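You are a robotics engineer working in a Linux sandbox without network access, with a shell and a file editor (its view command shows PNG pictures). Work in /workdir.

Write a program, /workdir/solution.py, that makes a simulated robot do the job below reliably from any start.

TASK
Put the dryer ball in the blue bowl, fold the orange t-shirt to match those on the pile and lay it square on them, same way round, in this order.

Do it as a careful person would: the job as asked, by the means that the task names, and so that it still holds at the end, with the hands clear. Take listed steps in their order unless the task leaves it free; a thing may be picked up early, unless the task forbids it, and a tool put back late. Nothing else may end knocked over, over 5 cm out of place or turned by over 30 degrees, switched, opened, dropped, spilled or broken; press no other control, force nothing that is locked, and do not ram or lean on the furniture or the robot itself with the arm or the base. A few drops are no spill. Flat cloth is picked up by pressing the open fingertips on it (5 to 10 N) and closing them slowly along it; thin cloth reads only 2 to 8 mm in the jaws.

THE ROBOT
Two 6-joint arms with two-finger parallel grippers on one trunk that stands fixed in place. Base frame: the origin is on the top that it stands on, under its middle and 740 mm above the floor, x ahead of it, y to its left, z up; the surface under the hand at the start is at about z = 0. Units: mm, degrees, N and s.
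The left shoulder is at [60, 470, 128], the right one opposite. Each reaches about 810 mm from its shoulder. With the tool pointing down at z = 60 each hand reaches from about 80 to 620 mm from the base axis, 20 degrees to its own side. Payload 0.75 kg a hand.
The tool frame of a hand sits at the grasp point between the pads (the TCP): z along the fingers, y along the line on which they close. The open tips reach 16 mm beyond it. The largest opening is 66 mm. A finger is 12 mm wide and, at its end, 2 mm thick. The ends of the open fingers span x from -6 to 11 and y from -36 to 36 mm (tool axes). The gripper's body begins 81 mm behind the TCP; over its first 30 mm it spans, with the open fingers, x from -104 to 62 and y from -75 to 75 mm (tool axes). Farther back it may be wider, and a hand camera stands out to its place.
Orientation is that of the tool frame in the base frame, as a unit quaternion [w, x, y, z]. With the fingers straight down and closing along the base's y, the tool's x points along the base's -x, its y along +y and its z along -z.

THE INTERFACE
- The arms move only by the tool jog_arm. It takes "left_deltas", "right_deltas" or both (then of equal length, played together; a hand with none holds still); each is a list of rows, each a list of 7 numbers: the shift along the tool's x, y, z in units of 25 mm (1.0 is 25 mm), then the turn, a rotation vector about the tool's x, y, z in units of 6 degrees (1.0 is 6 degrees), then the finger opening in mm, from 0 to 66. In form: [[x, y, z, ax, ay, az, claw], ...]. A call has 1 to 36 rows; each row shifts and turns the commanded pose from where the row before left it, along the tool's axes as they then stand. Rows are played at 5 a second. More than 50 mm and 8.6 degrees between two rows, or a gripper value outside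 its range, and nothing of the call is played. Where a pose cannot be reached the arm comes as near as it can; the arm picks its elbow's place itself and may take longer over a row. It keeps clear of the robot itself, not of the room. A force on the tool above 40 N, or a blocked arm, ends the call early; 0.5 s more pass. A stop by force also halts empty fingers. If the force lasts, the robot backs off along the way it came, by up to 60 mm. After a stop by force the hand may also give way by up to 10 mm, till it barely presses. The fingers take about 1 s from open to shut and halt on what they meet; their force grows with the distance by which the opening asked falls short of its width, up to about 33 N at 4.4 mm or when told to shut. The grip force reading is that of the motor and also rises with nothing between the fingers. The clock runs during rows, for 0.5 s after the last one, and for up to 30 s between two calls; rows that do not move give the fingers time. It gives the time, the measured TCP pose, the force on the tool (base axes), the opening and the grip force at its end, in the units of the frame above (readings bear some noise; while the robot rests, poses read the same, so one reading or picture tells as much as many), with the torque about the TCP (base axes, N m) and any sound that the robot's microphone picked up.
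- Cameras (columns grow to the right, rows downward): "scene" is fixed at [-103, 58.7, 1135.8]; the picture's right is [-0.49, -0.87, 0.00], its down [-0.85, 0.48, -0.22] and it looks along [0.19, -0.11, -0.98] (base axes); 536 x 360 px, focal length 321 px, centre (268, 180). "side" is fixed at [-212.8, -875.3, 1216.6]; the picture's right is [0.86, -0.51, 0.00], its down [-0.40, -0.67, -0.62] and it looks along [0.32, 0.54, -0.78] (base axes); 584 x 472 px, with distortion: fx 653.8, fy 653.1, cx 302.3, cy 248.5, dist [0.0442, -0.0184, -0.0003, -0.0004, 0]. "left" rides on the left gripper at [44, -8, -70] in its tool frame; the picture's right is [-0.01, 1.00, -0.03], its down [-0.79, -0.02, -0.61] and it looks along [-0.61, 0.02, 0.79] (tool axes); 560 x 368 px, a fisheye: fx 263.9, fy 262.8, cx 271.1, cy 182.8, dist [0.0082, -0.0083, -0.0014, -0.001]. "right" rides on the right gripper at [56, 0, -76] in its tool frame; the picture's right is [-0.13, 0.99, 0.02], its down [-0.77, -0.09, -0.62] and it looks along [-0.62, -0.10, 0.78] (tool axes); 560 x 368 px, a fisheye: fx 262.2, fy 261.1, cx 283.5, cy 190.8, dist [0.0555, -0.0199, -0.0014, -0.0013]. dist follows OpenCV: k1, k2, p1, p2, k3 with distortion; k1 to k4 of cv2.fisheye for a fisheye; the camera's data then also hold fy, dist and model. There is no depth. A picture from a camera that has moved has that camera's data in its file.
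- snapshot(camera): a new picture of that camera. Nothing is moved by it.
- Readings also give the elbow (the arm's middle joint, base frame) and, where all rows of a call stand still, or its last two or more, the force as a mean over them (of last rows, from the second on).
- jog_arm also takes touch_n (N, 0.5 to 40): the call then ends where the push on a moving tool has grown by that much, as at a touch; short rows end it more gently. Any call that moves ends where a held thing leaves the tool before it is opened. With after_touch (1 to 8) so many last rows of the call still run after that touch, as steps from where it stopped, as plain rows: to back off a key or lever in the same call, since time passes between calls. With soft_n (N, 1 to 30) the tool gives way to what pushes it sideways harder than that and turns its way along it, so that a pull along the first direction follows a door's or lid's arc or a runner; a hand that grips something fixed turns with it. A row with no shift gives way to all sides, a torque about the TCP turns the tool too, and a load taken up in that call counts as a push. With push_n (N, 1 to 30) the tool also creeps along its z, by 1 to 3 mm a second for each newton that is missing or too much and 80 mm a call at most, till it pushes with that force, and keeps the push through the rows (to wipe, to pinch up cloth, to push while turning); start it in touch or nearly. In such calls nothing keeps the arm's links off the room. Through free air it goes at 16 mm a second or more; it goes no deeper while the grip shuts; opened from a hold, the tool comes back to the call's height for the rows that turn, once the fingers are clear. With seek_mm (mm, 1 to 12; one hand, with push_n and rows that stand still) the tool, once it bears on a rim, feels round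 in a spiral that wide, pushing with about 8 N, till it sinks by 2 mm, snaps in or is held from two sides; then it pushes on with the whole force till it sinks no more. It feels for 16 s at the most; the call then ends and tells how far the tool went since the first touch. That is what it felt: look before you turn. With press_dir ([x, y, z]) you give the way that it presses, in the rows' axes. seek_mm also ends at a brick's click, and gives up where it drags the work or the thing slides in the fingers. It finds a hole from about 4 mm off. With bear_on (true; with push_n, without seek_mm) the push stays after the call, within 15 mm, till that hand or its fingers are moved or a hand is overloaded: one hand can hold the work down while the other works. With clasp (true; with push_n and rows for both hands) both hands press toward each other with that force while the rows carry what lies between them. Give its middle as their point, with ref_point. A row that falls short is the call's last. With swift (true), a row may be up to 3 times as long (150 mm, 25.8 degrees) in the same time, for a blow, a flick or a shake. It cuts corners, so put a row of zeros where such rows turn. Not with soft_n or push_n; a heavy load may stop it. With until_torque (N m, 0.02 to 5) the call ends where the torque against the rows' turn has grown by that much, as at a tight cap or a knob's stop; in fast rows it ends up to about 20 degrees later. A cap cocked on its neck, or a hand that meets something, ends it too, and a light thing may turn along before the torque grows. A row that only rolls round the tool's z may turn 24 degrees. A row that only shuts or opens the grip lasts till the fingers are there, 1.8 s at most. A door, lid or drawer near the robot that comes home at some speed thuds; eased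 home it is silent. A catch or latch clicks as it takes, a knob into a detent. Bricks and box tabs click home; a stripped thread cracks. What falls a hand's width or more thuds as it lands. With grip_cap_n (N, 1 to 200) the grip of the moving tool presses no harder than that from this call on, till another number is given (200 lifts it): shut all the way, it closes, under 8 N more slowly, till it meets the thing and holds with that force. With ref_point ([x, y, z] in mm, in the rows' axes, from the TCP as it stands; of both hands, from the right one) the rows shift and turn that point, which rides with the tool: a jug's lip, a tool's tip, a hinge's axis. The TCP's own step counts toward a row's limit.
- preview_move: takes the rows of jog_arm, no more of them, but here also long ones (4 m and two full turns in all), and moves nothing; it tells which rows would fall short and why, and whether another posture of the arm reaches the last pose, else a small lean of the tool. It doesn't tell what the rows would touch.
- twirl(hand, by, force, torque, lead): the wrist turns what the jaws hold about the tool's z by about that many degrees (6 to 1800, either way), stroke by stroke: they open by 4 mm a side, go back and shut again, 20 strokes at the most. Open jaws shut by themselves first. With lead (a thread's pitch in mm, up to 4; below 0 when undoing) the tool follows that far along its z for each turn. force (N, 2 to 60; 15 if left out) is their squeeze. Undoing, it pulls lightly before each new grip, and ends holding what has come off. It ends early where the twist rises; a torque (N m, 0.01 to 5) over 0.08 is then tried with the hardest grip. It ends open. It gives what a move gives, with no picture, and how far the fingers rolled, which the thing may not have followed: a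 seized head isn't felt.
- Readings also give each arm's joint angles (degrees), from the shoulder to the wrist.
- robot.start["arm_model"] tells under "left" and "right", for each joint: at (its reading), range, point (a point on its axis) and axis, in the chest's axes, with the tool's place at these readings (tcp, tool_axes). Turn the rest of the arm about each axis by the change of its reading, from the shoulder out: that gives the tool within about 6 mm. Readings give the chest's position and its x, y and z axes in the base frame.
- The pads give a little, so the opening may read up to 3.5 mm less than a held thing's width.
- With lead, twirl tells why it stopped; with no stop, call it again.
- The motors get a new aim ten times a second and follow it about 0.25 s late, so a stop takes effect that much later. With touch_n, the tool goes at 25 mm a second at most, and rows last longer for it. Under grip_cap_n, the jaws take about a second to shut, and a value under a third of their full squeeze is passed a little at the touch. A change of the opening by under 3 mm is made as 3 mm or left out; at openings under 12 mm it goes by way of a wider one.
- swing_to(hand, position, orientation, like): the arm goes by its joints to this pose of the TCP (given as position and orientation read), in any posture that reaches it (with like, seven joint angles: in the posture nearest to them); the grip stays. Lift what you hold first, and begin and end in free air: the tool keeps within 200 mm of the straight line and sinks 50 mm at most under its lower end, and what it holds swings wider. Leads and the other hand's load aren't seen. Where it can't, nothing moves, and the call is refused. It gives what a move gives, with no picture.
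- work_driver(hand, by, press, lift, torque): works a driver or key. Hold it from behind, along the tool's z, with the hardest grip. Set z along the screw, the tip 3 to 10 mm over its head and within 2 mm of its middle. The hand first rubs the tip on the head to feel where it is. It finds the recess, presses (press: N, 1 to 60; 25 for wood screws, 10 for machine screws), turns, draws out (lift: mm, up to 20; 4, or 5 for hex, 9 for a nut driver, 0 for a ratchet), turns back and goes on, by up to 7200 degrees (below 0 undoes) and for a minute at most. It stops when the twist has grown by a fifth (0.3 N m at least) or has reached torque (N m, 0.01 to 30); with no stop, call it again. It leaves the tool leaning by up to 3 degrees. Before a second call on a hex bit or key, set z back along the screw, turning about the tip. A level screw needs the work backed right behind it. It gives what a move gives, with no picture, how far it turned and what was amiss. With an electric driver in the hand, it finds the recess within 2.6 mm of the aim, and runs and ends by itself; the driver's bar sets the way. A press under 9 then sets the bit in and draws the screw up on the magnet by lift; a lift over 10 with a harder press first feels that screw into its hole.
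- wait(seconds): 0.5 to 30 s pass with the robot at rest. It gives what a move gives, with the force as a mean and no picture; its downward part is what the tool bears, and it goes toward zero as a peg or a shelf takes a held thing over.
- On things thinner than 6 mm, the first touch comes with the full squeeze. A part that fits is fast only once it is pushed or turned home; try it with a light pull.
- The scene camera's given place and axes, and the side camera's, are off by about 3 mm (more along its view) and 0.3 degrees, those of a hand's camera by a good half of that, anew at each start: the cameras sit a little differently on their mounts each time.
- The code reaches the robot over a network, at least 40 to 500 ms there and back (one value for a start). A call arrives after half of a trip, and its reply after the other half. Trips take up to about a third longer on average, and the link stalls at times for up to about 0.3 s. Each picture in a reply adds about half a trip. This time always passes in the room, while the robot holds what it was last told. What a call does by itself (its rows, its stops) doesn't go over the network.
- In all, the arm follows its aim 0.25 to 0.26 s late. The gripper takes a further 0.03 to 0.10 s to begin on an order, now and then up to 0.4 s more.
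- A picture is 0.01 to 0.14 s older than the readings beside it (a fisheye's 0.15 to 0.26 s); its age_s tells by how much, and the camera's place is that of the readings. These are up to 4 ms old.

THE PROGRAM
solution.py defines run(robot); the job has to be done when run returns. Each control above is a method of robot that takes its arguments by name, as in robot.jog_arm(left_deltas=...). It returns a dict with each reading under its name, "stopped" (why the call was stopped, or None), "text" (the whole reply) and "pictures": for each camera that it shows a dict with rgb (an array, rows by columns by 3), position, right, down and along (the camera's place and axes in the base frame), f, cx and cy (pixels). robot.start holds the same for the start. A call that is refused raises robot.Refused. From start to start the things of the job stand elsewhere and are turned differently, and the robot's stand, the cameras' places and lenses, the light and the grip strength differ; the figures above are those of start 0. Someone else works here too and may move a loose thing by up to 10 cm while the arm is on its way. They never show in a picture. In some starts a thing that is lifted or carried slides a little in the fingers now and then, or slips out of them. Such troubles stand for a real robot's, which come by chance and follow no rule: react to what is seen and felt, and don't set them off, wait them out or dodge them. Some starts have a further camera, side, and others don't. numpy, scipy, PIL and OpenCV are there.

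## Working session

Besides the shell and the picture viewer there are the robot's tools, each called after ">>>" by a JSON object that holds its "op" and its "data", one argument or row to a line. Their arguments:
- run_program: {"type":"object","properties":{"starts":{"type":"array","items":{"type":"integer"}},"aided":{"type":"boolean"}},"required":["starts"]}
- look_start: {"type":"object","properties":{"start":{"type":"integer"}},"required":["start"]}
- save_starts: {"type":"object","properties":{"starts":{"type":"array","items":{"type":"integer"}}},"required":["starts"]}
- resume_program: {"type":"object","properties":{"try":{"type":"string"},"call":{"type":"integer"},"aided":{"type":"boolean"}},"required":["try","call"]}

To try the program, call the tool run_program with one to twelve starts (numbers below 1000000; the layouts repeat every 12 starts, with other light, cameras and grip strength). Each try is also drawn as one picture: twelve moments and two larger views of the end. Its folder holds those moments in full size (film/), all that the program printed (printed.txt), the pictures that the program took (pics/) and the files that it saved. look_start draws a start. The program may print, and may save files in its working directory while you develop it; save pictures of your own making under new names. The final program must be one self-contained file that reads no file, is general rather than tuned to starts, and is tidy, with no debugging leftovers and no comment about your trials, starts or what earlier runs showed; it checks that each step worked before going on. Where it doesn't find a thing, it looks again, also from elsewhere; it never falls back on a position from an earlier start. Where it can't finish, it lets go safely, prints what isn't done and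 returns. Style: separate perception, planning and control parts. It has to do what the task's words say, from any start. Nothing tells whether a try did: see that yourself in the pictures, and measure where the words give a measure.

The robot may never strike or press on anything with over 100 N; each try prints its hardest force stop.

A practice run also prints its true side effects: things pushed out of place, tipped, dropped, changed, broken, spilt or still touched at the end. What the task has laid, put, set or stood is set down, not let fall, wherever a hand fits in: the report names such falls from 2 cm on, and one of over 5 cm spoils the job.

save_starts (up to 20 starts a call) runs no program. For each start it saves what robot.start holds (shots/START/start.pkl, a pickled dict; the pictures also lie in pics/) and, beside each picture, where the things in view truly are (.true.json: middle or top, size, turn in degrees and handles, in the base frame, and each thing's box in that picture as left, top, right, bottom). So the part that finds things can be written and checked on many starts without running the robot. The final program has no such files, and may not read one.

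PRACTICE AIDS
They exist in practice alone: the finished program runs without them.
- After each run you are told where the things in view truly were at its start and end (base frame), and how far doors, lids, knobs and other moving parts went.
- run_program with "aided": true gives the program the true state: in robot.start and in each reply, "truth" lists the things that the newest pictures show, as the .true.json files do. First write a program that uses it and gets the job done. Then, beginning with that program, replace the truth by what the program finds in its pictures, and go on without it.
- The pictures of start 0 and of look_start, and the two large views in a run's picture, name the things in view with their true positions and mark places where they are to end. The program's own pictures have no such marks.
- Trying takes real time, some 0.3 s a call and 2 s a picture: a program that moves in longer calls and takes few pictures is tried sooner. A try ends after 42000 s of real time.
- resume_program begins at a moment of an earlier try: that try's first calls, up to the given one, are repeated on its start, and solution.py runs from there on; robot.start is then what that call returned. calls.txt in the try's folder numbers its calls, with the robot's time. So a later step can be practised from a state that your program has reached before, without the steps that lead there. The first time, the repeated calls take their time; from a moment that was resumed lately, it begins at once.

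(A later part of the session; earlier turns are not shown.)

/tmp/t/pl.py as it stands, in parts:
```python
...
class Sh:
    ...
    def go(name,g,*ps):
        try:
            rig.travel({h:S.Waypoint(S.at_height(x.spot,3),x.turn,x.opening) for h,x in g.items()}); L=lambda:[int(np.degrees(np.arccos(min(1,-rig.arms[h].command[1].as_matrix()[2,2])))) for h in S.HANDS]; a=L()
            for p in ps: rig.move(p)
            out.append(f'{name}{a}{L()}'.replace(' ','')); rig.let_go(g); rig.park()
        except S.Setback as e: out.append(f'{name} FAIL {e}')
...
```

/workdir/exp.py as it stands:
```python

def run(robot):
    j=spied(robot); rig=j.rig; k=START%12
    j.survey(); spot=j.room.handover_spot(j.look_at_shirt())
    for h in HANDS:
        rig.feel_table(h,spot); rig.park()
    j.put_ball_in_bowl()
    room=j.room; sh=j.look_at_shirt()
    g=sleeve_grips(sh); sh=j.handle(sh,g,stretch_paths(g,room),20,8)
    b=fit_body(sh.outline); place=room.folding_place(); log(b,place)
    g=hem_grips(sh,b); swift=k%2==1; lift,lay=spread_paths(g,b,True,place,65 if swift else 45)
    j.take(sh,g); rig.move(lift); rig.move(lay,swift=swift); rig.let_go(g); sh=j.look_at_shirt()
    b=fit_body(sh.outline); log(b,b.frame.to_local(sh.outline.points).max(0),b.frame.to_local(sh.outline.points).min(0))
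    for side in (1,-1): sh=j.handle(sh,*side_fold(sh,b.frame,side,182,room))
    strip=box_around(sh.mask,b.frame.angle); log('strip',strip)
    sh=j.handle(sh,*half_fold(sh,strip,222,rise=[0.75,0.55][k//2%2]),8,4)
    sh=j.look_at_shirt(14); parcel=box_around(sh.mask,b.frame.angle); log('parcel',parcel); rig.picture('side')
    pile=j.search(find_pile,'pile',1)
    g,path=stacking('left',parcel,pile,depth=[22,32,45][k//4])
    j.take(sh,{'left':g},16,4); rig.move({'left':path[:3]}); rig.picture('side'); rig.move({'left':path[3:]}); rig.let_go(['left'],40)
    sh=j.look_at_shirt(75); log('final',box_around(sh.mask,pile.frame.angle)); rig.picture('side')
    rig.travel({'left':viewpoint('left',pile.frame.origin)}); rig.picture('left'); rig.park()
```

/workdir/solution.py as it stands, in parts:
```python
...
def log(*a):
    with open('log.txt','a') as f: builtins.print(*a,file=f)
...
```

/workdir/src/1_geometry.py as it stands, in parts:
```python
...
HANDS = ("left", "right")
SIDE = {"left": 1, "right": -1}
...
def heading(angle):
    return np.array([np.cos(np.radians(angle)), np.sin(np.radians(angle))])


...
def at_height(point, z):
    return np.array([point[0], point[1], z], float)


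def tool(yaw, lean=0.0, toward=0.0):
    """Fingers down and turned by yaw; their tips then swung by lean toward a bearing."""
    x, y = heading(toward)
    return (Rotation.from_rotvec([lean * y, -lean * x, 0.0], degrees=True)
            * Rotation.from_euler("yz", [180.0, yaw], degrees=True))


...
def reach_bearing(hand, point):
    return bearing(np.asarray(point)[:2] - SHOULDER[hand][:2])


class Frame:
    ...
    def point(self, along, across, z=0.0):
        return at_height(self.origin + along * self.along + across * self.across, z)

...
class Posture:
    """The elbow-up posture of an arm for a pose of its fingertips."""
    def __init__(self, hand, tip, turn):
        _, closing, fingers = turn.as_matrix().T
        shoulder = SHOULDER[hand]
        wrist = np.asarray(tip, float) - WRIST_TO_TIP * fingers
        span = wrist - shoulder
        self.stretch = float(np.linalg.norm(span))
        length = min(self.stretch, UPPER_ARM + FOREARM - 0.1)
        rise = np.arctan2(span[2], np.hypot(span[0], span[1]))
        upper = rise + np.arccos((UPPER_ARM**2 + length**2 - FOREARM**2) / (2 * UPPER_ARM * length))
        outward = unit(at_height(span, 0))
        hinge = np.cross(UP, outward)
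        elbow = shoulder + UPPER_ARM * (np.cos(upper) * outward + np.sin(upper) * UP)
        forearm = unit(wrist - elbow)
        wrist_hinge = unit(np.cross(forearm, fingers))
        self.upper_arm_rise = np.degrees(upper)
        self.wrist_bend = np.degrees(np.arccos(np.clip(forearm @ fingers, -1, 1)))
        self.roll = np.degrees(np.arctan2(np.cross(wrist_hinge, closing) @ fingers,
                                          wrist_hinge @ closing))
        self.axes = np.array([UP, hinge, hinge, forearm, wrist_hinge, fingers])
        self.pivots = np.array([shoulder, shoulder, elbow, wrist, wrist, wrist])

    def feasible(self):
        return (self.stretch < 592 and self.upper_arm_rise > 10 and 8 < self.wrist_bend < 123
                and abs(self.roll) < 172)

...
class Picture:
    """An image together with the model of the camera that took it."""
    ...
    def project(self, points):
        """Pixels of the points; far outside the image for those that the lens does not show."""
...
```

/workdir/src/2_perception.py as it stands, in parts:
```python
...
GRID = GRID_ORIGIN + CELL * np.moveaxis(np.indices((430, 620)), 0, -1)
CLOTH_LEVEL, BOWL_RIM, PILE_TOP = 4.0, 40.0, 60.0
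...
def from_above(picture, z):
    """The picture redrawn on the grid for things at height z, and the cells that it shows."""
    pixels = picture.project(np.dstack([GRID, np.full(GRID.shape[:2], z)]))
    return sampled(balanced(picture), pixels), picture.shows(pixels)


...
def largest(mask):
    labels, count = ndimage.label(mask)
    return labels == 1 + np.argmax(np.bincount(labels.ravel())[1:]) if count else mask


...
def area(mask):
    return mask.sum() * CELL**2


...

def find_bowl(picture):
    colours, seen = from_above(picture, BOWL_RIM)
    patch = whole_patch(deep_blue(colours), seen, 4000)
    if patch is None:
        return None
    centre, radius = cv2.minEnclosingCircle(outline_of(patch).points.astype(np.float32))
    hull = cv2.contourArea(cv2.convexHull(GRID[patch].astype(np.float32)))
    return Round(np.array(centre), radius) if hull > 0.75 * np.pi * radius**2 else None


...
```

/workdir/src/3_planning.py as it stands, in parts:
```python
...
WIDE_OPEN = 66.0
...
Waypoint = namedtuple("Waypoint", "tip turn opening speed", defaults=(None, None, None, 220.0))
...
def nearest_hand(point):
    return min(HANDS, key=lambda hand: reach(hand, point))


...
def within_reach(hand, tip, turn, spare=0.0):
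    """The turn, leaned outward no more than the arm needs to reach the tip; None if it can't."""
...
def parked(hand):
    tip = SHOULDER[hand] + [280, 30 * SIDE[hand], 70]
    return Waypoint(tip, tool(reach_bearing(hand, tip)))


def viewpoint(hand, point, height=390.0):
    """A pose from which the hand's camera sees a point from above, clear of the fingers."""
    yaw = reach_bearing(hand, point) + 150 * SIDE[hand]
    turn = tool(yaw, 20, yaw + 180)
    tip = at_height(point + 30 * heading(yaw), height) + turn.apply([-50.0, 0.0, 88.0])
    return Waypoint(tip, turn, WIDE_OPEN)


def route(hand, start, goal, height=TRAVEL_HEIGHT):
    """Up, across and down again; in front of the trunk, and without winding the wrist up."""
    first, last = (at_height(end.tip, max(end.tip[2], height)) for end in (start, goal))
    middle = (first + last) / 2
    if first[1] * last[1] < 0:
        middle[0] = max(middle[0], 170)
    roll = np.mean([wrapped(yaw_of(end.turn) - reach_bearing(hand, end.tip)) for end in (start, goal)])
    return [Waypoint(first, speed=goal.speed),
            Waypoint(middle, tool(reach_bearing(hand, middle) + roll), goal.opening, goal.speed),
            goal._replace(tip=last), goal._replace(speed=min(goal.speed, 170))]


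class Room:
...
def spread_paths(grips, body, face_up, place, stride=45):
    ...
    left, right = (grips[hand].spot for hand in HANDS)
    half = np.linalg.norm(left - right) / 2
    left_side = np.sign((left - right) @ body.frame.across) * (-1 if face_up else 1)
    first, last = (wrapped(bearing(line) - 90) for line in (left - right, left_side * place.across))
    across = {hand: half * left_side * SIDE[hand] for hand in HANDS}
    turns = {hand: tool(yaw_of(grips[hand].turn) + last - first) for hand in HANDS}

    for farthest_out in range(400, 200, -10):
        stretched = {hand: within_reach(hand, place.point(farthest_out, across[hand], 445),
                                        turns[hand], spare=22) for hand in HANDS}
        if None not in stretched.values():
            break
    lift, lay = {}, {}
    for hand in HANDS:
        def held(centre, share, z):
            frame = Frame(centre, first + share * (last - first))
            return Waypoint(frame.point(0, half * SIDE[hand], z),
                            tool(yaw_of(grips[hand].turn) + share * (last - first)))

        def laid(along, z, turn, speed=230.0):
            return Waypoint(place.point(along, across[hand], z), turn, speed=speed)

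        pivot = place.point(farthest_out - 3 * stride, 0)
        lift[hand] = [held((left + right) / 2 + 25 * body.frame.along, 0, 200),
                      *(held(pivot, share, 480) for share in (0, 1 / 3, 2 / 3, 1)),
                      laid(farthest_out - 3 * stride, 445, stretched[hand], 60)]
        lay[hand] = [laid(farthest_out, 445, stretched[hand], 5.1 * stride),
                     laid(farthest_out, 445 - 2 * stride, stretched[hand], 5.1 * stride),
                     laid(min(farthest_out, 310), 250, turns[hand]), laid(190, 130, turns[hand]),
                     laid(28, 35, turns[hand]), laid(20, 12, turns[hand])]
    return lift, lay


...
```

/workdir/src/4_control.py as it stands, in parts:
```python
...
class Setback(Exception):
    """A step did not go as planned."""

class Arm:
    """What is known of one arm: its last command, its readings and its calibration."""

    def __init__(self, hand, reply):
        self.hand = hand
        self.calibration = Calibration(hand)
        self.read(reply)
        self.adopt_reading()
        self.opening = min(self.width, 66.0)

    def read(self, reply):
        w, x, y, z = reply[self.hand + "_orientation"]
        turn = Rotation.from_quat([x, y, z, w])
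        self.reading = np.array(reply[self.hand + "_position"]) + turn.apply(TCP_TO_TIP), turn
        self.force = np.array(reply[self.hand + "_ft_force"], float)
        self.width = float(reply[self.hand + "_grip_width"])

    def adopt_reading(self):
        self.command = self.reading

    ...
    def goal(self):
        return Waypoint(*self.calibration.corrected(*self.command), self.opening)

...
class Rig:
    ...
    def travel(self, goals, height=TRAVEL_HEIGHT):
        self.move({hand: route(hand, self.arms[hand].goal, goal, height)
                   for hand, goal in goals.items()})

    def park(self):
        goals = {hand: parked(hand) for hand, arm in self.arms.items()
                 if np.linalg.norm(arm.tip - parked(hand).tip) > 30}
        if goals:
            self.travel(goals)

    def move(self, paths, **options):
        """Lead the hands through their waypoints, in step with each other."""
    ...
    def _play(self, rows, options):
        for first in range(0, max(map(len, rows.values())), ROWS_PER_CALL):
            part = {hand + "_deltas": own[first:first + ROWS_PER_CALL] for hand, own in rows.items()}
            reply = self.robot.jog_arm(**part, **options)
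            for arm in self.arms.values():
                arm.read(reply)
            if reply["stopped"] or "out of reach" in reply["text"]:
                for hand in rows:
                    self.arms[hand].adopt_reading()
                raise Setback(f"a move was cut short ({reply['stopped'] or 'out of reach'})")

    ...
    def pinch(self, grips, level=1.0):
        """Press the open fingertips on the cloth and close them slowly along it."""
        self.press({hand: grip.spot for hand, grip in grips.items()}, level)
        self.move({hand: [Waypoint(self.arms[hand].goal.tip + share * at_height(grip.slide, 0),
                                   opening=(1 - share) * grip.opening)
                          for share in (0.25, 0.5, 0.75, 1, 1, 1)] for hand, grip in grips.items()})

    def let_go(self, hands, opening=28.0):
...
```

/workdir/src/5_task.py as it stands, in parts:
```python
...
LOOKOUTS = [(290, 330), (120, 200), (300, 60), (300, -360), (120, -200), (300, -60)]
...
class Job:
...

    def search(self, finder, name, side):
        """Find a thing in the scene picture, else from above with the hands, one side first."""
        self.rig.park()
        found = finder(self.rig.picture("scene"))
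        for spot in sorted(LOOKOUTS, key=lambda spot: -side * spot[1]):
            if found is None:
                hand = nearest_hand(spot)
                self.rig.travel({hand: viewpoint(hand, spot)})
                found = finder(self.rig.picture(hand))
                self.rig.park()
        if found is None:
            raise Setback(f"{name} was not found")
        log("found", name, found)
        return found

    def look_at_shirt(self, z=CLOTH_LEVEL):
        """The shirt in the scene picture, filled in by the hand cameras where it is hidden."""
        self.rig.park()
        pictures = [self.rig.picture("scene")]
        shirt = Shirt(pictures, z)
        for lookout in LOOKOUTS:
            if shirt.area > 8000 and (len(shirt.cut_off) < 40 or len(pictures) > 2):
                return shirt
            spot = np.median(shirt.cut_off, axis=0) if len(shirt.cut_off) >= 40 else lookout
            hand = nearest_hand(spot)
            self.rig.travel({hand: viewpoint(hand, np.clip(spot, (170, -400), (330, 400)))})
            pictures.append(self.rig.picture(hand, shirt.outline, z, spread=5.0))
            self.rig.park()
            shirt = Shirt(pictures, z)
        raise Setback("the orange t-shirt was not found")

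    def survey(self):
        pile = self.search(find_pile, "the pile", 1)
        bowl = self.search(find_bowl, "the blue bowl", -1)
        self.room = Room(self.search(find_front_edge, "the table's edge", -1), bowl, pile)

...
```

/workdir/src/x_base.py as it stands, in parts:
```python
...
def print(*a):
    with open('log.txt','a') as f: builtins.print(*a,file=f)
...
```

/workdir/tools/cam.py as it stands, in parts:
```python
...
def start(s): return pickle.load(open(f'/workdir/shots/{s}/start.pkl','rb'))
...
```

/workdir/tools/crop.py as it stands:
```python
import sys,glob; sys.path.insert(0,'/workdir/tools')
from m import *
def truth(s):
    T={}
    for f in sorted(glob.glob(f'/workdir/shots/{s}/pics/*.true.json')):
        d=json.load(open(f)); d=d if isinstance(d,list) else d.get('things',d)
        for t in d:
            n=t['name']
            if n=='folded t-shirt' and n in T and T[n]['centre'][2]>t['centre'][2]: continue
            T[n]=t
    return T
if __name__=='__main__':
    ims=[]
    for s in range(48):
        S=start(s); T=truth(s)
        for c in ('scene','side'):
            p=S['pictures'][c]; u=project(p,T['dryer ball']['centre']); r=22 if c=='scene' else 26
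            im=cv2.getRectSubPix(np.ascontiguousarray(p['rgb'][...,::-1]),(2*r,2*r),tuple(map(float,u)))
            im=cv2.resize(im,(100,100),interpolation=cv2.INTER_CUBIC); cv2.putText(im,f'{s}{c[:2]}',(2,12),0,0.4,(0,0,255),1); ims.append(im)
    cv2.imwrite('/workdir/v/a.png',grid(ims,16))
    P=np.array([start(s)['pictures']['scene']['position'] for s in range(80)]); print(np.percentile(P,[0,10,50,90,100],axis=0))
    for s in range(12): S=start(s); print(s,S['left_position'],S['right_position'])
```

View /workdir/v/a.png

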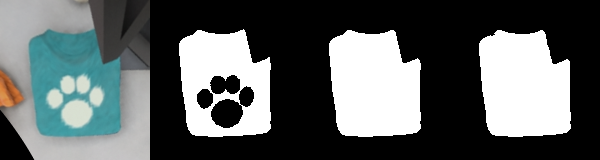

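```bash
cd /workdir && python - <<'E'
import re
def sub(p,a,b,c=1):
    s=open(p).read(); assert a in s,(p,a); open(p,'w').write(s.replace(a,b,c))
g='src/1_geometry.py'
sub(g,"""        self.roll = np""","""        self.bent_down = np.cross(forearm, fingers) @ hinge > 0.3
        self.roll = np""")
sub(g,"""        return (self.stretch < 592 and self.upper_arm_rise > 10 and 8 < self.wrist_bend < 123
                and abs(self.roll) < 172)""","""        return (self.stretch < 592 and self.upper_arm_rise > 10 and self.bent_down
                and self.wrist_bend < 123 and abs(self.roll) < 172)""")
p='src/3_planning.py'
sub(p,"laid(farthest_out - 3 * stride, 445, stretched[hand], 60)]","laid(farthest_out - 3 * stride, 445, 60)]")
sub(p,"""        lay[hand] = [laid(farthest_out, 445, stretched[hand], 5.1 * stride),
                     laid(farthest_out, 445 - 2 * stride, stretched[hand], 5.1 * stride),
                     laid(min(farthest_out, 310), 250, turns[hand]), laid(190, 130, turns[hand]),
                     laid(28, 35, turns[hand]), laid(20, 12, turns[hand])]""",
"""        lay[hand] = [laid(farthest_out, 445, 5.2 * stride), laid(farthest_out, 445 - 2 * stride, 5.2 * stride),
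                     laid(min(farthest_out, 310), 250), laid(190, 130), laid(28, 35), laid(20, 12)]""")
sub(p,"""        def laid(along, z, turn, speed=230.0):
            return Waypoint(place.point(along, across[hand], z), turn, speed=speed)""","""        def laid(along, z, speed=230.0):
            return Waypoint(place.point(along, across[hand], z), turns[hand], speed=speed)""")
sub(p,"""        stretched = {hand: within_reach(hand, place.point(farthest_out, across[hand], 445),
                                        turns[hand], spare=22) for hand in HANDS}
        if None not in stretched.values():
            break""","""        if all(within_reach(hand, place.point(farthest_out, across[hand], 445), turns[hand], spare=25)
               is not None for hand in HANDS):
            break""")
c='src/4_control.py'
sub(c,'''class Arm:''','''class Slip(Setback):
    """What the fingers held has left them."""


class Arm:''')
sub(c,"""                raise Setback(f"a move was cut short ({reply['stopped'] or 'out of reach'})")""",
"""                reason = reply["stopped"] or "out of reach"
                raise (Slip if "left the tool" in reason else Setback)(f"a move was cut short ({reason})")""")
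sub(c,"""        self.move({hand: [Waypoint(self.arms[hand].goal.tip + share * at_height(grip.slide, 0),
                                   opening=(1 - share) * grip.opening)
                          for share in (0.25, 0.5, 0.75, 1, 1, 1)] for hand, grip in grips.items()})
""","""        pressed = {hand: self.arms[hand].goal for hand in grips}
        for _ in range(5):
            try:
                return self.move({hand: [
                    Waypoint(pressed[hand].tip + share * at_height(grip.slide, 0), pressed[hand].turn,
                             min((1 - share) * grip.opening, self.arms[hand].width))
                    for share in (0.25, 0.5, 0.75, 1, 1, 1)] for hand, grip in grips.items()})
            except Slip:
                continue  # A ridge of cloth may pop out while the rest is being gathered.
        raise Setback("the fingers could not be shut on the cloth")
""")
sub(c,"""        self.adopt_reading()
        self.opening = min(self.width, 66.0)
""","""        self.adopt_reading()
        self.opening = min(self.width, WIDE_OPEN)
""")
q='src/2_perception.py'
sub(q,'''def find_bowl(picture):''','''def glimpse(picture, colour, z):
    """The middle of the largest patch of a colour, even if the picture shows only part of it."""
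    colours, seen = from_above(picture, z)
    patch = largest(ndimage.binary_opening(colour(colours) & seen, iterations=2))
    return GRID[patch].mean(axis=0) if area(patch) > 1500 else None


def find_bowl(picture):''')
t='src/5_task.py'
s=open(t).read(); a=s.index("    def search("); b=s.index("    def look_at_shirt")
s=s[:a]+'''    def search(self, finder, name, side, colour=None):
        """Find a thing in the scene picture, else from above with the hands.

        They look where its colour was glimpsed, or else all over the table, one side first.
        """
        self.rig.park()
        picture = self.rig.picture("scene")
        found = finder(picture)
        for lookout in sorted(LOOKOUTS, key=lambda spot: -side * spot[1]):
            if found is not None:
                break
            spot = colour and glimpse(picture, colour, PILE_TOP)
            spot = lookout if spot is None else spot
            hand = nearest_hand(spot)
            self.rig.travel({other: viewpoint(hand, spot) if other == hand else parked(other)
                             for other in HANDS})
            picture = self.rig.picture(hand)
            found = finder(picture)
        self.rig.park()
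        if found is None:
            raise Setback(f"{name} was not found")
        log("found", name, found)
        return found

    def locate_pile(self):
        return self.search(find_pile, "the pile", 1, teal)

    def locate_bowl(self):
        return self.search(find_bowl, "the blue bowl", -1, deep_blue)

'''+s[b:]
s=s.replace('''pile = self.search(find_pile, "the pile", 1)''','pile = self.locate_pile()').replace('''bowl = self.search(find_bowl, "the blue bowl", -1)''','bowl = self.locate_bowl()')
open(t,'w').write(s)
e=open('exp.py').read()
e=e.replace("def run(robot):","def run(robot):\n    try: go(robot)\n    except Exception as e: log('FAIL',traceback.format_exc()); print('FAIL',repr(e)[:90])\ndef go(robot):").replace("j.search(find_pile,'pile',1)","j.locate_pile()").replace("rig.move(lay,swift=swift)","rig.move(lay,swift=True)")
open('exp.py','w').write(e)
E
./mk; cd tools; python /tmp/t/pl.py; cat > /tmp/t/v.py <<'E'
import sys; sys.path[:0]=['/workdir','/workdir/tools']
from crop import *
import solution as S, pickle
from solution import *
for st in (0,1,2):
 for h in HANDS:
  s=start(st); a=Arm(h,s); P=Picture(s['pictures'][h]); tip,turn=a.reading
  c=np.array([250,320.*SIDE[h]]); w=viewpoint(h,c); R=w.turn*turn.inv()
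  tips=P.project(np.array([tip+turn.apply([0,y,0]) for y in(-33,33)]))
  P.position=w.tip+R.apply(P.position-tip); P.axes=R.apply(P.axes)
  print(h,P.position,np.int_(tips).tolist(),np.int_(P.project(np.array([[*(c+d),60] for d in ((0,0),(110,92),(110,-92),(-110,-92),(-110,92))]))).tolist())
E
python /tmp/t/v.py
```

```text
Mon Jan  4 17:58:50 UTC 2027
0 F([ 244. -174.],92.0) 310 s1[0,0][20,19] s2[0,0][14,0] f[0,0][50,49] f FAIL the right hand cannot reach [ 285. -143.   14.] h[24,25][24,46] t[0,0][34,0]
1 F([ 208. -234.],82.0) 380 s1[0,0][20,19] s2[0,0][21,0] f[0,0][50,50] f FAIL the left hand cannot reach [269.  68.  18.] h[31,24][31,28] t[0,0][34,0]
2 F([ 238. -174.],92.0) 310 s1[0,0][19,19] s2[0,0][14,0] f[0,0][50,49] f FAIL the right hand cannot reach [ 279. -143.   14.] h[24,25][24,44] t[0,0][34,0]
3 F([ 214. -246.],78.0) 390 s1[0,0][19,19] s2[0,0][23,0] f[0,0][44,49] f FAIL the left hand cannot reach [315.  46.  18.] h[33,25][33,26] t[0,0][34,0]
4 F([ 274. -186.],96.0) 310 s1[0,0][19,19] s2[0,0][19,0] f[0,0][50,50] f FAIL the right hand cannot reach [ 319. -151.   34.] h[25,24][25,43] t[0,0][35,0]
5 F([ 208. -204.],84.0) 360 s1[0,0][19,19] s2[0,0][15,0] f[0,0][50,50] f[0,0][50,49] h[25,25][25,34] t[0,0][35,0]
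6 F([ 232. -180.],90.0) 320 s1[0,0][19,19] s2[0,0][13,0] f[0,0][49,50] f FAIL the right hand cannot reach [ 273. -150.   14.] h[25,25][25,42] t[0,0][34,0]
7 F([ 226. -150.],86.0) 290 s1[0,0][19,19] s2[0,0][1,0] f[0,0][50,49] f[0,0][50,49] h[24,24][24,54] t[0,0][35,0]
8 F([ 244. -162.],94.0) 300 s1[0,0][19,19] s2[0,0][12,0] f[0,0][49,49] f FAIL the right hand cannot reach [ 284. -129.   14.] h[24,24][24,50] t[0,0][35,0]
9 F([ 208. -246.],80.0) 390 s1[0,0][19,19] s2[0,0][24,0] f[0,0][50,49] f FAIL the left hand cannot reach [288.  52.  18.] h FAIL the left hand cannot reach [205. 160.  28.] t[0,24][35,24]
10 F([ 208. -204.],84.0) 360 s1[0,0][20,19] s2[0,0][15,0] f[0,0][50,50] f[0,0][50,49] h[25,25][25,34] t[0,0][35,0]
11 F([ 208. -240.],80.0) 390 s1[0,0][19,19] s2[0,0][22,0] f[0,0][50,49] f FAIL the left hand cannot reach [284.  58.  18.] h[32,24][32,26] t[0,0][35,0]
0.737072229385376
left [244.4 355.7 386.3] [[197, 135], [371, 132]] [[270, 72], [164, 114], [214, -17], [375, 43], [323, 171]]
right [ 240.9 -344.8  395.5] [[224, 163], [381, 147]] [[296, 82], [337, -15], [403, 110], [256, 184], [188, 66]]
left [238.7 348.3 391.4] [[183, 131], [354, 139]] [[273, 65], [162, 100], [224, -29], [384, 43], [321, 169]]
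right [ 248.4 -350.2  389.8] [[191, 174], [361, 159]] [[284, 91], [329, -7], [397, 121], [241, 197], [174, 73]]
left [239.7 348.6 392.4] [[176, 151], [335, 169]] [[262, 95], [156, 119], [223, -1], [368, 80], [300, 195]]
right [ 240.5 -351.8  388.2] [[194, 172], [346, 152]] [[266, 104], [303, 13], [365, 126], [232, 199], [168, 91]]
```

```bash
cd /workdir && cat > tools/ed.py <<'E'
import os
F={'g':'1_geometry','q':'2_perception','p':'3_planning','c':'4_control','t':'5_task','x':'x_debug'}
def path(k): return '/workdir/exp.py' if k=='e' else f'/workdir/src/{F[k]}.py'
def sub(k,a,b,c=1):
    p=path(k); s=open(p).read(); assert a in s,(p,a); open(p,'w').write(s.replace(a,b,c))
def between(k,a,b,new):
    p=path(k); s=open(p).read(); i=s.index(a); j=s.index(b,i+1) if b else len(s); open(p,'w').write(s[:i]+new+s[j:])
E
cd tools; python - <<'E'
from ed import *
sub('g',"@ hinge > 0.3","@ hinge > -0.15")
sub('g',"and self.wrist_bend < 123","and 20 < self.wrist_bend < 123")
between('p',"def viewpoint","def route",'''def viewpoint(hand, point):
    """A high pose from which the hand's camera looks down on a point, clear of the fingers."""
    yaw = 90 * round((reach_bearing(hand, point) + 120 * SIDE[hand]) / 90)
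    turn = tool(yaw, 20, yaw + 180)
    for height in range(470, 290, -20):
        tip = at_height(point + 5 * heading(yaw), height) + turn.apply([-50.0, 0.0, 88.0])
        if Posture(hand, tip, turn).stretch < 580:
            break
    return Waypoint(tip, turn, WIDE_OPEN)


''')
E
../mk; python /tmp/t/pl.py; python /tmp/t/v.py
```

```text
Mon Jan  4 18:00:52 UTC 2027
0 F([ 244. -174.],92.0) 300 s1[0,0][20,19] s2[0,0][14,0] f[0,0][50,49] f[0,0][49,49] h[24,25][24,46] t[0,0][34,0]
1 F([ 208. -234.],82.0) 380 s1[0,0][20,19] s2[0,0][21,0] f[0,0][50,50] f[0,0][50,49] h[31,24][31,28] t[0,0][34,0]
2 F([ 238. -174.],92.0) 310 s1[0,0][19,19] s2[0,0][14,0] f[0,0][50,49] f[0,0][50,49] h[24,25][24,44] t[0,0][34,0]
3 F([ 214. -246.],78.0) 380 s1[0,0][19,19] s2[0,0][23,0] f[0,0][44,49] f[1,0][49,50] h[33,25][33,26] t[0,0][34,0]
4 F([ 274. -186.],96.0) 300 s1[0,0][19,19] s2[0,0][19,0] f[0,0][50,50] f[0,0][50,50] h[25,24][25,43] t[0,0][35,0]
5 F([ 208. -204.],84.0) 350 s1[0,0][19,19] s2[0,0][15,0] f[0,0][50,50] f[0,0][50,49] h[25,25][25,34] t[0,0][35,0]
6 F([ 232. -180.],90.0) 320 s1[0,0][19,19] s2[0,0][13,0] f[0,0][49,50] f[0,0][49,50] h[25,25][25,42] t[0,0][34,0]
7 F([ 226. -150.],86.0) 290 s1[0,0][19,19] s2[0,0][1,0] f[0,0][50,49] f[0,0][50,49] h[24,24][24,54] t[0,0][35,0]
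8 F([ 244. -162.],94.0) 290 s1[0,0][19,19] s2[0,0][12,0] f[0,0][49,49] f[0,0][49,49] h[24,24][24,50] t[0,0][35,0]
9 F([ 208. -246.],80.0) 390 s1[0,0][19,19] s2[0,0][24,0] f[0,0][50,49] f[0,0][50,49] h[33,24][33,24] t[0,0][35,0]
10 F([ 208. -204.],84.0) 350 s1[0,0][20,19] s2[0,0][15,0] f[0,0][50,50] f[0,0][50,49] h[25,25][25,34] t[0,0][35,0]
11 F([ 208. -240.],80.0) 380 s1[0,0][19,19] s2[0,0][22,0] f[0,0][50,49] f[0,0][50,49] h[32,24][32,26] t[0,0][35,0]
0.7595555782318115
left [258.  330.2 466.3] [[197, 135], [371, 132]] [[269, 94], [201, 155], [196, 40], [339, 38], [338, 152]]
right [ 250.7 -321.4  475.5] [[224, 163], [381, 147]] [[298, 102], [362, 39], [371, 153], [238, 167], [221, 55]]
left [250.  325.5 471.4] [[183, 131], [354, 139]] [[272, 86], [198, 144], [202, 26], [349, 34], [339, 150]]
right [ 259.7 -323.6  469.8] [[191, 174], [361, 159]] [[288, 112], [355, 48], [364, 167], [224, 178], [210, 63]]
left [251.1 325.4 472.4] [[176, 151], [335, 169]] [[259, 115], [187, 164], [198, 52], [335, 70], [318, 179]]
right [ 253.  -328.   468.2] [[194, 172], [346, 152]] [[269, 123], [326, 64], [337, 167], [216, 184], [199, 82]]
```

```bash
cd /workdir/tools; python - <<'E'
from ed import *
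sub('p',"point + 5 * heading(yaw)","point + 18 * heading(yaw)")
E
../mk
```

```text
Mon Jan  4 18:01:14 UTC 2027
```

>>> {"op": "run_program", "data": {
  "starts": [204,205,206,207,208,209,210,211,212,213,214,215],
  "aided": true
}}

```text
start 204: the program ran to its end; ended at 148 s after 78 calls; force stops 0; side effects: child tee is still touched; picture: runs/012_start204/film.png
truly, at the start (base frame, mm): dryer ball middle [100.0, 258.0, 27.0], turned 71.0 degrees; blue bowl top [272.0, -494.0, 3.0], turned 97.0 degrees; orange t-shirt middle [270.0, -110.0, 20.0], its own corners (two of the hem, then the upper outer ends) [[311.0, -109.0, 2.0], [319.0, -85.0, 1.0], [238.0, -19.0, 1.0], [392.0, -172.0, 1.0]], the middle of its top edge [281.0, -158.0, 1.0], 28% lying open; folded t-shirt middle [336.0, 383.0, 51.0], turned 91.0 degrees; folded t-shirt middle [328.0, 375.0, 30.0], turned 92.0 degrees; folded t-shirt middle [334.0, 384.0, 10.0], turned 89.0 degrees; enamel bowl middle [272.0, -494.0, 19.0], turned 97.0 degrees; side brush middle [265.0, 832.0, 41.0], turned 88.0 degrees
truly, at the end (base frame, mm): dryer ball middle [277.0, -493.0, 31.0], turned -20.0 degrees; blue bowl top [272.0, -494.0, 3.0], turned 97.0 degrees; orange t-shirt middle [223.0, 32.0, 6.0], its own corners (two of the hem, then the upper outer ends) [[371.0, -169.0, 18.0], [98.0, -134.0, 19.0], [10.0, 137.0, 8.0], [377.0, 175.0, 18.0]], the middle of its top edge [223.0, 106.0, 1.0], 74% lying open; enamel bowl middle [272.0, -494.0, 19.0], turned 97.0 degrees
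FAIL Setback('the left hand cannot reach [129. -33.  41.]')

start 205: the program ran to its end; ended at 236 s after 131 calls; force stops 0; side effects: none; picture: runs/012_start205/film.png
truly, at the start (base frame, mm): dryer ball middle [56.0, 200.0, 26.0], turned -123.0 degrees; blue bowl top [237.0, -402.0, 3.0], turned 83.0 degrees; orange t-shirt middle [157.0, -86.0, 20.0], its own corners (two of the hem, then the upper outer ends) [[199.0, -91.0, 2.0], [209.0, -69.0, 0.0], [139.0, 8.0, 0.0], [269.0, -166.0, 1.0]], the middle of its top edge [161.0, -135.0, 0.0], 28% lying open; enamel bowl middle [237.0, -402.0, 20.0], turned 83.0 degrees; folded t-shirt middle [291.0, 293.0, 51.0], turned 96.0 degrees; folded t-shirt middle [285.0, 283.0, 30.0], turned 97.0 degrees; folded t-shirt middle [289.0, 289.0, 9.0], turned 95.0 degrees; side brush middle [284.0, 767.0, 39.0], turned 84.0 degrees
truly, at the end (base frame, mm): dryer ball middle [241.0, -402.0, 30.0], turned -129.0 degrees; blue bowl top [237.0, -402.0, 3.0], turned 83.0 degrees; orange t-shirt middle [251.0, 284.0, 76.0], its own corners (two of the hem, then the upper outer ends) [[180.0, 214.0, 55.0], [168.0, 316.0, 54.0], [147.0, 320.0, 52.0], [189.0, 184.0, 13.0]], the middle of its top edge [230.0, 231.0, 63.0], 29% lying open; enamel bowl middle [237.0, -402.0, 20.0], turned 83.0 degrees; folded t-shirt middle [291.0, 293.0, 51.0], turned 96.0 degrees; folded t-shirt middle [285.0, 283.0, 30.0], turned 97.0 degrees; folded t-shirt middle [289.0, 289.0, 9.0], turned 95.0 degrees; side brush middle [284.0, 767.0, 39.0], turned 84.0 degrees; side brush middle [125.0, 784.0, 39.0], turned 84.0 degrees

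start 206: the program ran to its end; ended at 168 s after 79 calls; force stops 0; side effects: none; picture: runs/012_start206/film.png
truly, at the start (base frame, mm): dryer ball middle [105.0, 292.0, 21.0], turned 118.0 degrees; blue bowl top [294.0, -416.0, -2.0], turned 52.0 degrees; orange t-shirt middle [205.0, -49.0, 15.0], its own corners (two of the hem, then the upper outer ends) [[239.0, -72.0, -4.0], [259.0, -58.0, -4.0], [233.0, 43.0, -5.0], [267.0, -171.0, -4.0]], the middle of its top edge [185.0, -94.0, -5.0], 29% lying open; enamel bowl middle [294.0, -416.0, 13.0], turned 52.0 degrees; folded t-shirt middle [301.0, 358.0, 46.0], turned 93.0 degrees; folded t-shirt middle [294.0, 351.0, 25.0], turned 95.0 degrees; folded t-shirt middle [300.0, 360.0, 4.0], turned 92.0 degrees
truly, at the end (base frame, mm): dryer ball middle [291.0, -414.0, 25.0], turned 43.0 degrees; blue bowl top [294.0, -416.0, -2.0], turned 52.0 degrees; orange t-shirt middle [222.0, 48.0, 3.0], its own corners (two of the hem, then the upper outer ends) [[369.0, -160.0, 13.0], [84.0, -167.0, 6.0], [15.0, 153.0, 25.0], [381.0, 187.0, 21.0]], the middle of its top edge [214.0, 126.0, -4.0], 78% lying open; enamel bowl middle [294.0, -416.0, 13.0], turned 52.0 degrees; folded t-shirt middle [294.0, 351.0, 25.0], turned 95.0 degrees; folded t-shirt middle [301.0, 358.0, 46.0], turned 93.0 degrees; folded t-shirt middle [300.0, 360.0, 4.0], turned 92.0 degrees
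FAIL Setback('a move was cut short (out of reach)')

start 207: the program ran to its end; ended at 301 s after 130 calls; force stops 0; side effects: none; picture: runs/012_start207/film.png
truly, at the start (base frame, mm): dryer ball middle [18.0, 328.0, 21.0], turned -59.0 degrees; blue bowl top [158.0, -292.0, 0.0], turned 103.0 degrees; orange t-shirt middle [242.0, -38.0, 17.0], its own corners (two of the hem, then the upper outer ends) [[281.0, -51.0, -1.0], [296.0, -32.0, -2.0], [244.0, 59.0, -3.0], [334.0, -139.0, -2.0]], the middle of its top edge [235.0, -86.0, -3.0], 29% lying open; folded t-shirt middle [233.0, 254.0, 48.0], turned 107.0 degrees; folded t-shirt middle [229.0, 243.0, 27.0], turned 108.0 degrees; folded t-shirt middle [232.0, 250.0, 6.0], turned 105.0 degrees; enamel bowl middle [158.0, -292.0, 17.0], turned 103.0 degrees
truly, at the end (base frame, mm): dryer ball middle [152.0, -295.0, 25.0], turned -58.0 degrees; blue bowl top [156.0, -292.0, 0.0], turned 107.0 degrees; orange t-shirt middle [200.0, 212.0, 75.0], its own corners (two of the hem, then the upper outer ends) [[184.0, 127.0, 59.0], [234.0, 137.0, 37.0], [118.0, 209.0, -3.0], [166.0, 110.0, 70.0]], the middle of its top edge [230.0, 194.0, 63.0], 23% lying open; folded t-shirt middle [236.0, 255.0, 48.0], turned 106.0 degrees; folded t-shirt middle [230.0, 243.0, 27.0], turned 107.0 degrees; folded t-shirt middle [233.0, 251.0, 6.0], turned 105.0 degrees; enamel bowl middle [156.0, -292.0, 17.0], turned 107.0 degrees; side brush middle [139.0, 863.0, 34.0], turned 95.0 degrees

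start 208: the program ran to its end; ended at 249 s after 123 calls; force stops 0; side effects: none; picture: runs/012_start208/film.png
truly, at the start (base frame, mm): dryer ball middle [73.0, 311.0, 24.0], turned 72.0 degrees; blue bowl top [357.0, -252.0, 4.0], turned 75.0 degrees; orange t-shirt middle [249.0, 45.0, 21.0], its own corners (two of the hem, then the upper outer ends) [[280.0, 17.0, 2.0], [301.0, 28.0, 1.0], [290.0, 132.0, 1.0], [293.0, -85.0, 2.0]], the middle of its top edge [224.0, 3.0, 1.0], 28% lying open; folded t-shirt middle [284.0, 332.0, 52.0], turned 89.0 degrees; enamel bowl middle [357.0, -252.0, 20.0], turned 75.0 degrees; folded t-shirt middle [276.0, 326.0, 31.0], turned 90.0 degrees; folded t-shirt middle [283.0, 334.0, 10.0], turned 88.0 degrees
truly, at the end (base frame, mm): dryer ball middle [361.0, -250.0, 28.0], turned 30.0 degrees; blue bowl top [357.0, -252.0, 4.0], turned 75.0 degrees; orange t-shirt middle [246.0, 322.0, 81.0], its own corners (two of the hem, then the upper outer ends) [[240.0, 286.0, 72.0], [212.0, 424.0, 69.0], [125.0, 344.0, 71.0], [245.0, 315.0, 64.0]], the middle of its top edge [173.0, 276.0, 73.0], 28% lying open; folded t-shirt middle [284.0, 332.0, 52.0], turned 89.0 degrees; folded t-shirt middle [276.0, 326.0, 31.0], turned 90.0 degrees; folded t-shirt middle [283.0, 334.0, 10.0], turned 88.0 degrees; enamel bowl middle [357.0, -252.0, 20.0], turned 75.0 degrees

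start 209: the program ran to its end; ended at 250 s after 123 calls; force stops 0; side effects: child tee is still touched; picture: runs/012_start209/film.png
truly, at the start (base frame, mm): dryer ball middle [72.0, 268.0, 24.0], turned 17.0 degrees; blue bowl top [266.0, -323.0, 2.0], turned 69.0 degrees; orange t-shirt middle [296.0, -90.0, 18.0], its own corners (two of the hem, then the upper outer ends) [[328.0, -117.0, 0.0], [349.0, -104.0, -1.0], [333.0, -1.0, -1.0], [346.0, -218.0, -1.0]], the middle of its top edge [272.0, -133.0, -1.0], 29% lying open; enamel bowl middle [266.0, -323.0, 17.0], turned 69.0 degrees; folded t-shirt middle [307.0, 313.0, 50.0], turned 84.0 degrees; folded t-shirt middle [301.0, 312.0, 28.0], turned 85.0 degrees; folded t-shirt middle [308.0, 320.0, 8.0], turned 82.0 degrees
truly, at the end (base frame, mm): dryer ball middle [273.0, -317.0, 27.0], turned -22.0 degrees; blue bowl top [266.0, -323.0, 2.0], turned 69.0 degrees; orange t-shirt middle [212.0, 314.0, 53.0], its own corners (two of the hem, then the upper outer ends) [[188.0, 242.0, 31.0], [424.0, 264.0, 60.0], [188.0, 339.0, 5.0], [163.0, 238.0, 22.0]], the middle of its top edge [100.0, 344.0, -1.0], 30% lying open; folded t-shirt middle [309.0, 313.0, 50.0], turned 84.0 degrees; folded t-shirt middle [301.0, 312.0, 28.0], turned 85.0 degrees; enamel bowl middle [266.0, -323.0, 17.0], turned 69.0 degrees; folded t-shirt middle [308.0, 320.0, 8.0], turned 82.0 degrees; side brush middle [228.0, 833.0, 35.0], turned 89.0 degrees

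start 210: the program ran to its end; ended at 176 s after 79 calls; force stops 0; side effects: child tee is still touched; picture: runs/012_start210/film.png
truly, at the start (base frame, mm): dryer ball middle [23.0, 187.0, 17.0], turned -88.0 degrees; blue bowl top [365.0, -310.0, -6.0], turned 94.0 degrees; orange t-shirt middle [180.0, -134.0, 11.0], its own corners (two of the hem, then the upper outer ends) [[211.0, -162.0, -7.0], [232.0, -150.0, -8.0], [219.0, -46.0, -9.0], [226.0, -264.0, -8.0]], the middle of its top edge [155.0, -177.0, -8.0], 28% lying open; enamel bowl middle [365.0, -310.0, 11.0], turned 94.0 degrees; folded t-shirt middle [312.0, 358.0, 42.0], turned 102.0 degrees; folded t-shirt middle [307.0, 350.0, 21.0], turned 103.0 degrees; folded t-shirt middle [311.0, 355.0, 0.0], turned 100.0 degrees
truly, at the end (base frame, mm): dryer ball middle [369.0, -307.0, 21.0], turned -128.0 degrees; blue bowl top [365.0, -310.0, -6.0], turned 94.0 degrees; orange t-shirt middle [234.0, 26.0, -2.0], its own corners (two of the hem, then the upper outer ends) [[363.0, -188.0, 16.0], [86.0, -173.0, 4.0], [19.0, 141.0, 6.0], [473.0, 112.0, 4.0]], the middle of its top edge [248.0, 166.0, -8.0], 88% lying open; enamel bowl middle [365.0, -310.0, 11.0], turned 94.0 degrees; folded t-shirt middle [307.0, 350.0, 21.0], turned 103.0 degrees; folded t-shirt middle [312.0, 358.0, 42.0], turned 102.0 degrees; folded t-shirt middle [311.0, 355.0, 0.0], turned 100.0 degrees
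FAIL Setback('a move was cut short (out of reach)')

start 211: the program ran to its end; ended at 236 s after 131 calls; force stops 0; side effects: none; picture: runs/012_start211/film.png
truly, at the start (base frame, mm): dryer ball middle [33.0, 269.0, 16.0], turned -140.0 degrees; blue bowl top [150.0, -222.0, -6.0], turned 103.0 degrees; orange t-shirt middle [242.0, 55.0, 11.0], its own corners (two of the hem, then the upper outer ends) [[281.0, 40.0, -7.0], [297.0, 59.0, -8.0], [248.0, 151.0, -9.0], [330.0, -50.0, -8.0]], the middle of its top edge [233.0, 7.0, -8.0], 29% lying open; folded t-shirt middle [318.0, 385.0, 42.0], turned 100.0 degrees; folded t-shirt middle [312.0, 374.0, 21.0], turned 101.0 degrees; folded t-shirt middle [316.0, 382.0, 0.0], turned 98.0 degrees; enamel bowl middle [150.0, -222.0, 9.0], turned 103.0 degrees
truly, at the end (base frame, mm): dryer ball middle [146.0, -231.0, 20.0], turned -136.0 degrees; blue bowl top [150.0, -222.0, -6.0], turned 103.0 degrees; orange t-shirt middle [255.0, 369.0, 56.0], its own corners (two of the hem, then the upper outer ends) [[193.0, 344.0, 47.0], [218.0, 425.0, 61.0], [161.0, 407.0, -7.0], [169.0, 277.0, -9.0]], the middle of its top edge [209.0, 351.0, -5.0], 27% lying open; folded t-shirt middle [318.0, 386.0, 42.0], turned 100.0 degrees; folded t-shirt middle [312.0, 374.0, 21.0], turned 101.0 degrees; folded t-shirt middle [316.0, 382.0, 0.0], turned 98.0 degrees; enamel bowl middle [150.0, -222.0, 9.0], turned 103.0 degrees

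start 212: the program ran to its end; ended at 273 s after 128 calls; force stops 0; side effects: child tee is still touched; picture: runs/012_start212/film.png
truly, at the start (base frame, mm): dryer ball middle [11.0, 204.0, 25.0], turned -77.0 degrees; blue bowl top [224.0, -253.0, 3.0], turned 101.0 degrees; orange t-shirt middle [243.0, 22.0, 20.0], its own corners (two of the hem, then the upper outer ends) [[284.0, 13.0, 1.0], [297.0, 34.0, 0.0], [236.0, 118.0, 0.0], [346.0, -69.0, 1.0]], the middle of its top edge [242.0, -27.0, 0.0], 29% lying open; enamel bowl middle [224.0, -253.0, 19.0], turned 101.0 degrees; folded t-shirt middle [305.0, 393.0, 51.0], turned 89.0 degrees; folded t-shirt middle [297.0, 386.0, 30.0], turned 90.0 degrees; folded t-shirt middle [305.0, 394.0, 9.0], turned 88.0 degrees
truly, at the end (base frame, mm): dryer ball middle [222.0, -253.0, 29.0], turned -82.0 degrees; blue bowl top [224.0, -253.0, 3.0], turned 101.0 degrees; orange t-shirt middle [258.0, 372.0, 72.0], its own corners (two of the hem, then the upper outer ends) [[233.0, 289.0, 80.0], [238.0, 458.0, 76.0], [133.0, 384.0, 11.0], [178.0, 283.0, 3.0]], the middle of its top edge [204.0, 309.0, 43.0], 29% lying open; folded t-shirt middle [306.0, 393.0, 51.0], turned 89.0 degrees; folded t-shirt middle [297.0, 386.0, 30.0], turned 90.0 degrees; folded t-shirt middle [305.0, 394.0, 9.0], turned 88.0 degrees; enamel bowl middle [224.0, -253.0, 19.0], turned 101.0 degrees; side brush middle [245.0, 907.0, 40.0], turned 88.0 degrees

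start 213: the program ran to its end; ended at 258 s after 140 calls; force stops 0; side effects: none; picture: runs/012_start213/film.png
truly, at the start (base frame, mm): dryer ball middle [-4.0, 279.0, 23.0], turned 82.0 degrees; blue bowl top [240.0, -349.0, 2.0], turned 61.0 degrees; orange t-shirt middle [230.0, 13.0, 19.0], its own corners (two of the hem, then the upper outer ends) [[270.0, 0.0, 1.0], [285.0, 20.0, -1.0], [231.0, 109.0, -1.0], [325.0, -87.0, 0.0]], the middle of its top edge [225.0, -36.0, -1.0], 29% lying open; folded t-shirt middle [204.0, 274.0, 50.0], turned 92.0 degrees; folded t-shirt middle [196.0, 268.0, 29.0], turned 93.0 degrees; enamel bowl middle [240.0, -349.0, 18.0], turned 61.0 degrees; folded t-shirt middle [204.0, 277.0, 8.0], turned 90.0 degrees
truly, at the end (base frame, mm): dryer ball middle [224.0, -348.0, 27.0], turned 63.0 degrees; blue bowl top [235.0, -357.0, 2.0], turned 61.0 degrees; orange t-shirt middle [186.0, 285.0, 78.0], its own corners (two of the hem, then the upper outer ends) [[125.0, 235.0, 62.0], [97.0, 356.0, 61.0], [191.0, 253.0, 77.0], [66.0, 289.0, 37.0]], the middle of its top edge [132.0, 279.0, 71.0], 25% lying open; enamel bowl middle [235.0, -357.0, 18.0], turned 61.0 degrees; folded t-shirt middle [204.0, 274.0, 50.0], turned 92.0 degrees; folded t-shirt middle [196.0, 268.0, 29.0], turned 93.0 degrees; folded t-shirt middle [204.0, 277.0, 8.0], turned 90.0 degrees; side brush middle [192.0, 840.0, 39.0], turned 91.0 degrees

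start 214: the program ran to its end; ended at 163 s after 75 calls; force stops 0; side effects: none; picture: runs/012_start214/film.png
truly, at the start (base frame, mm): dryer ball middle [-5.0, 331.0, 19.0], turned 40.0 degrees; blue bowl top [257.0, -308.0, -2.0], turned 53.0 degrees; orange t-shirt middle [179.0, -21.0, 15.0], its own corners (two of the hem, then the upper outer ends) [[221.0, -27.0, -3.0], [232.0, -6.0, -4.0], [165.0, 74.0, -5.0], [289.0, -104.0, -4.0]], the middle of its top edge [182.0, -70.0, -4.0], 29% lying open; enamel bowl middle [257.0, -308.0, 15.0], turned 53.0 degrees; folded t-shirt middle [281.0, 317.0, 46.0], turned 80.0 degrees; folded t-shirt middle [275.0, 320.0, 25.0], turned 81.0 degrees; folded t-shirt middle [282.0, 324.0, 4.0], turned 79.0 degrees
truly, at the end (base frame, mm): dryer ball middle [247.0, -299.0, 23.0], turned 84.0 degrees; blue bowl top [254.0, -304.0, -2.0], turned 55.0 degrees; orange t-shirt middle [230.0, 7.0, 2.0], its own corners (two of the hem, then the upper outer ends) [[354.0, -213.0, 16.0], [68.0, -183.0, 17.0], [25.0, 143.0, 8.0], [474.0, 90.0, -3.0]], the middle of its top edge [255.0, 142.0, -4.0], 86% lying open; enamel bowl middle [254.0, -304.0, 15.0], turned 55.0 degrees; folded t-shirt middle [275.0, 320.0, 25.0], turned 81.0 degrees; folded t-shirt middle [281.0, 317.0, 46.0], turned 80.0 degrees; folded t-shirt middle [282.0, 324.0, 4.0], turned 79.0 degrees
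FAIL Setback('a move was cut short (out of reach)')

start 215: the program ran to its end; ended at 45 s after 29 calls; force stops 0; side effects: none; picture: runs/012_start215/film.png
truly, at the start (base frame, mm): dryer ball middle [52.0, 163.0, 23.0], turned 119.0 degrees; blue bowl top [221.0, -325.0, 0.0], turned 64.0 degrees; orange t-shirt middle [160.0, -83.0, 17.0], its own corners (two of the hem, then the upper outer ends) [[192.0, -110.0, -1.0], [213.0, -98.0, -3.0], [197.0, 6.0, -3.0], [210.0, -211.0, -2.0]], the middle of its top edge [136.0, -127.0, -3.0], 29% lying open; enamel bowl middle [221.0, -325.0, 17.0], turned 64.0 degrees; folded t-shirt middle [272.0, 296.0, 48.0], turned 105.0 degrees; folded t-shirt middle [267.0, 287.0, 27.0], turned 106.0 degrees; folded t-shirt middle [271.0, 292.0, 6.0], turned 104.0 degrees
truly, at the end (base frame, mm): dryer ball middle [16.0, 208.0, 23.0], turned 117.0 degrees; blue bowl top [221.0, -325.0, 0.0], turned 64.0 degrees; orange t-shirt middle [160.0, -83.0, 17.0], its own corners (two of the hem, then the upper outer ends) [[192.0, -110.0, -1.0], [213.0, -98.0, -3.0], [197.0, 6.0, -3.0], [210.0, -211.0, -2.0]], the middle of its top edge [136.0, -127.0, -3.0], 29% lying open; folded t-shirt middle [272.0, 296.0, 48.0], turned 105.0 degrees; folded t-shirt middle [267.0, 287.0, 27.0], turned 106.0 degrees; folded t-shirt middle [271.0, 292.0, 6.0], turned 104.0 degrees; enamel bowl middle [221.0, -325.0, 17.0], turned 64.0 degrees
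FAIL Setback('the dryer ball is no longer where it was')
```

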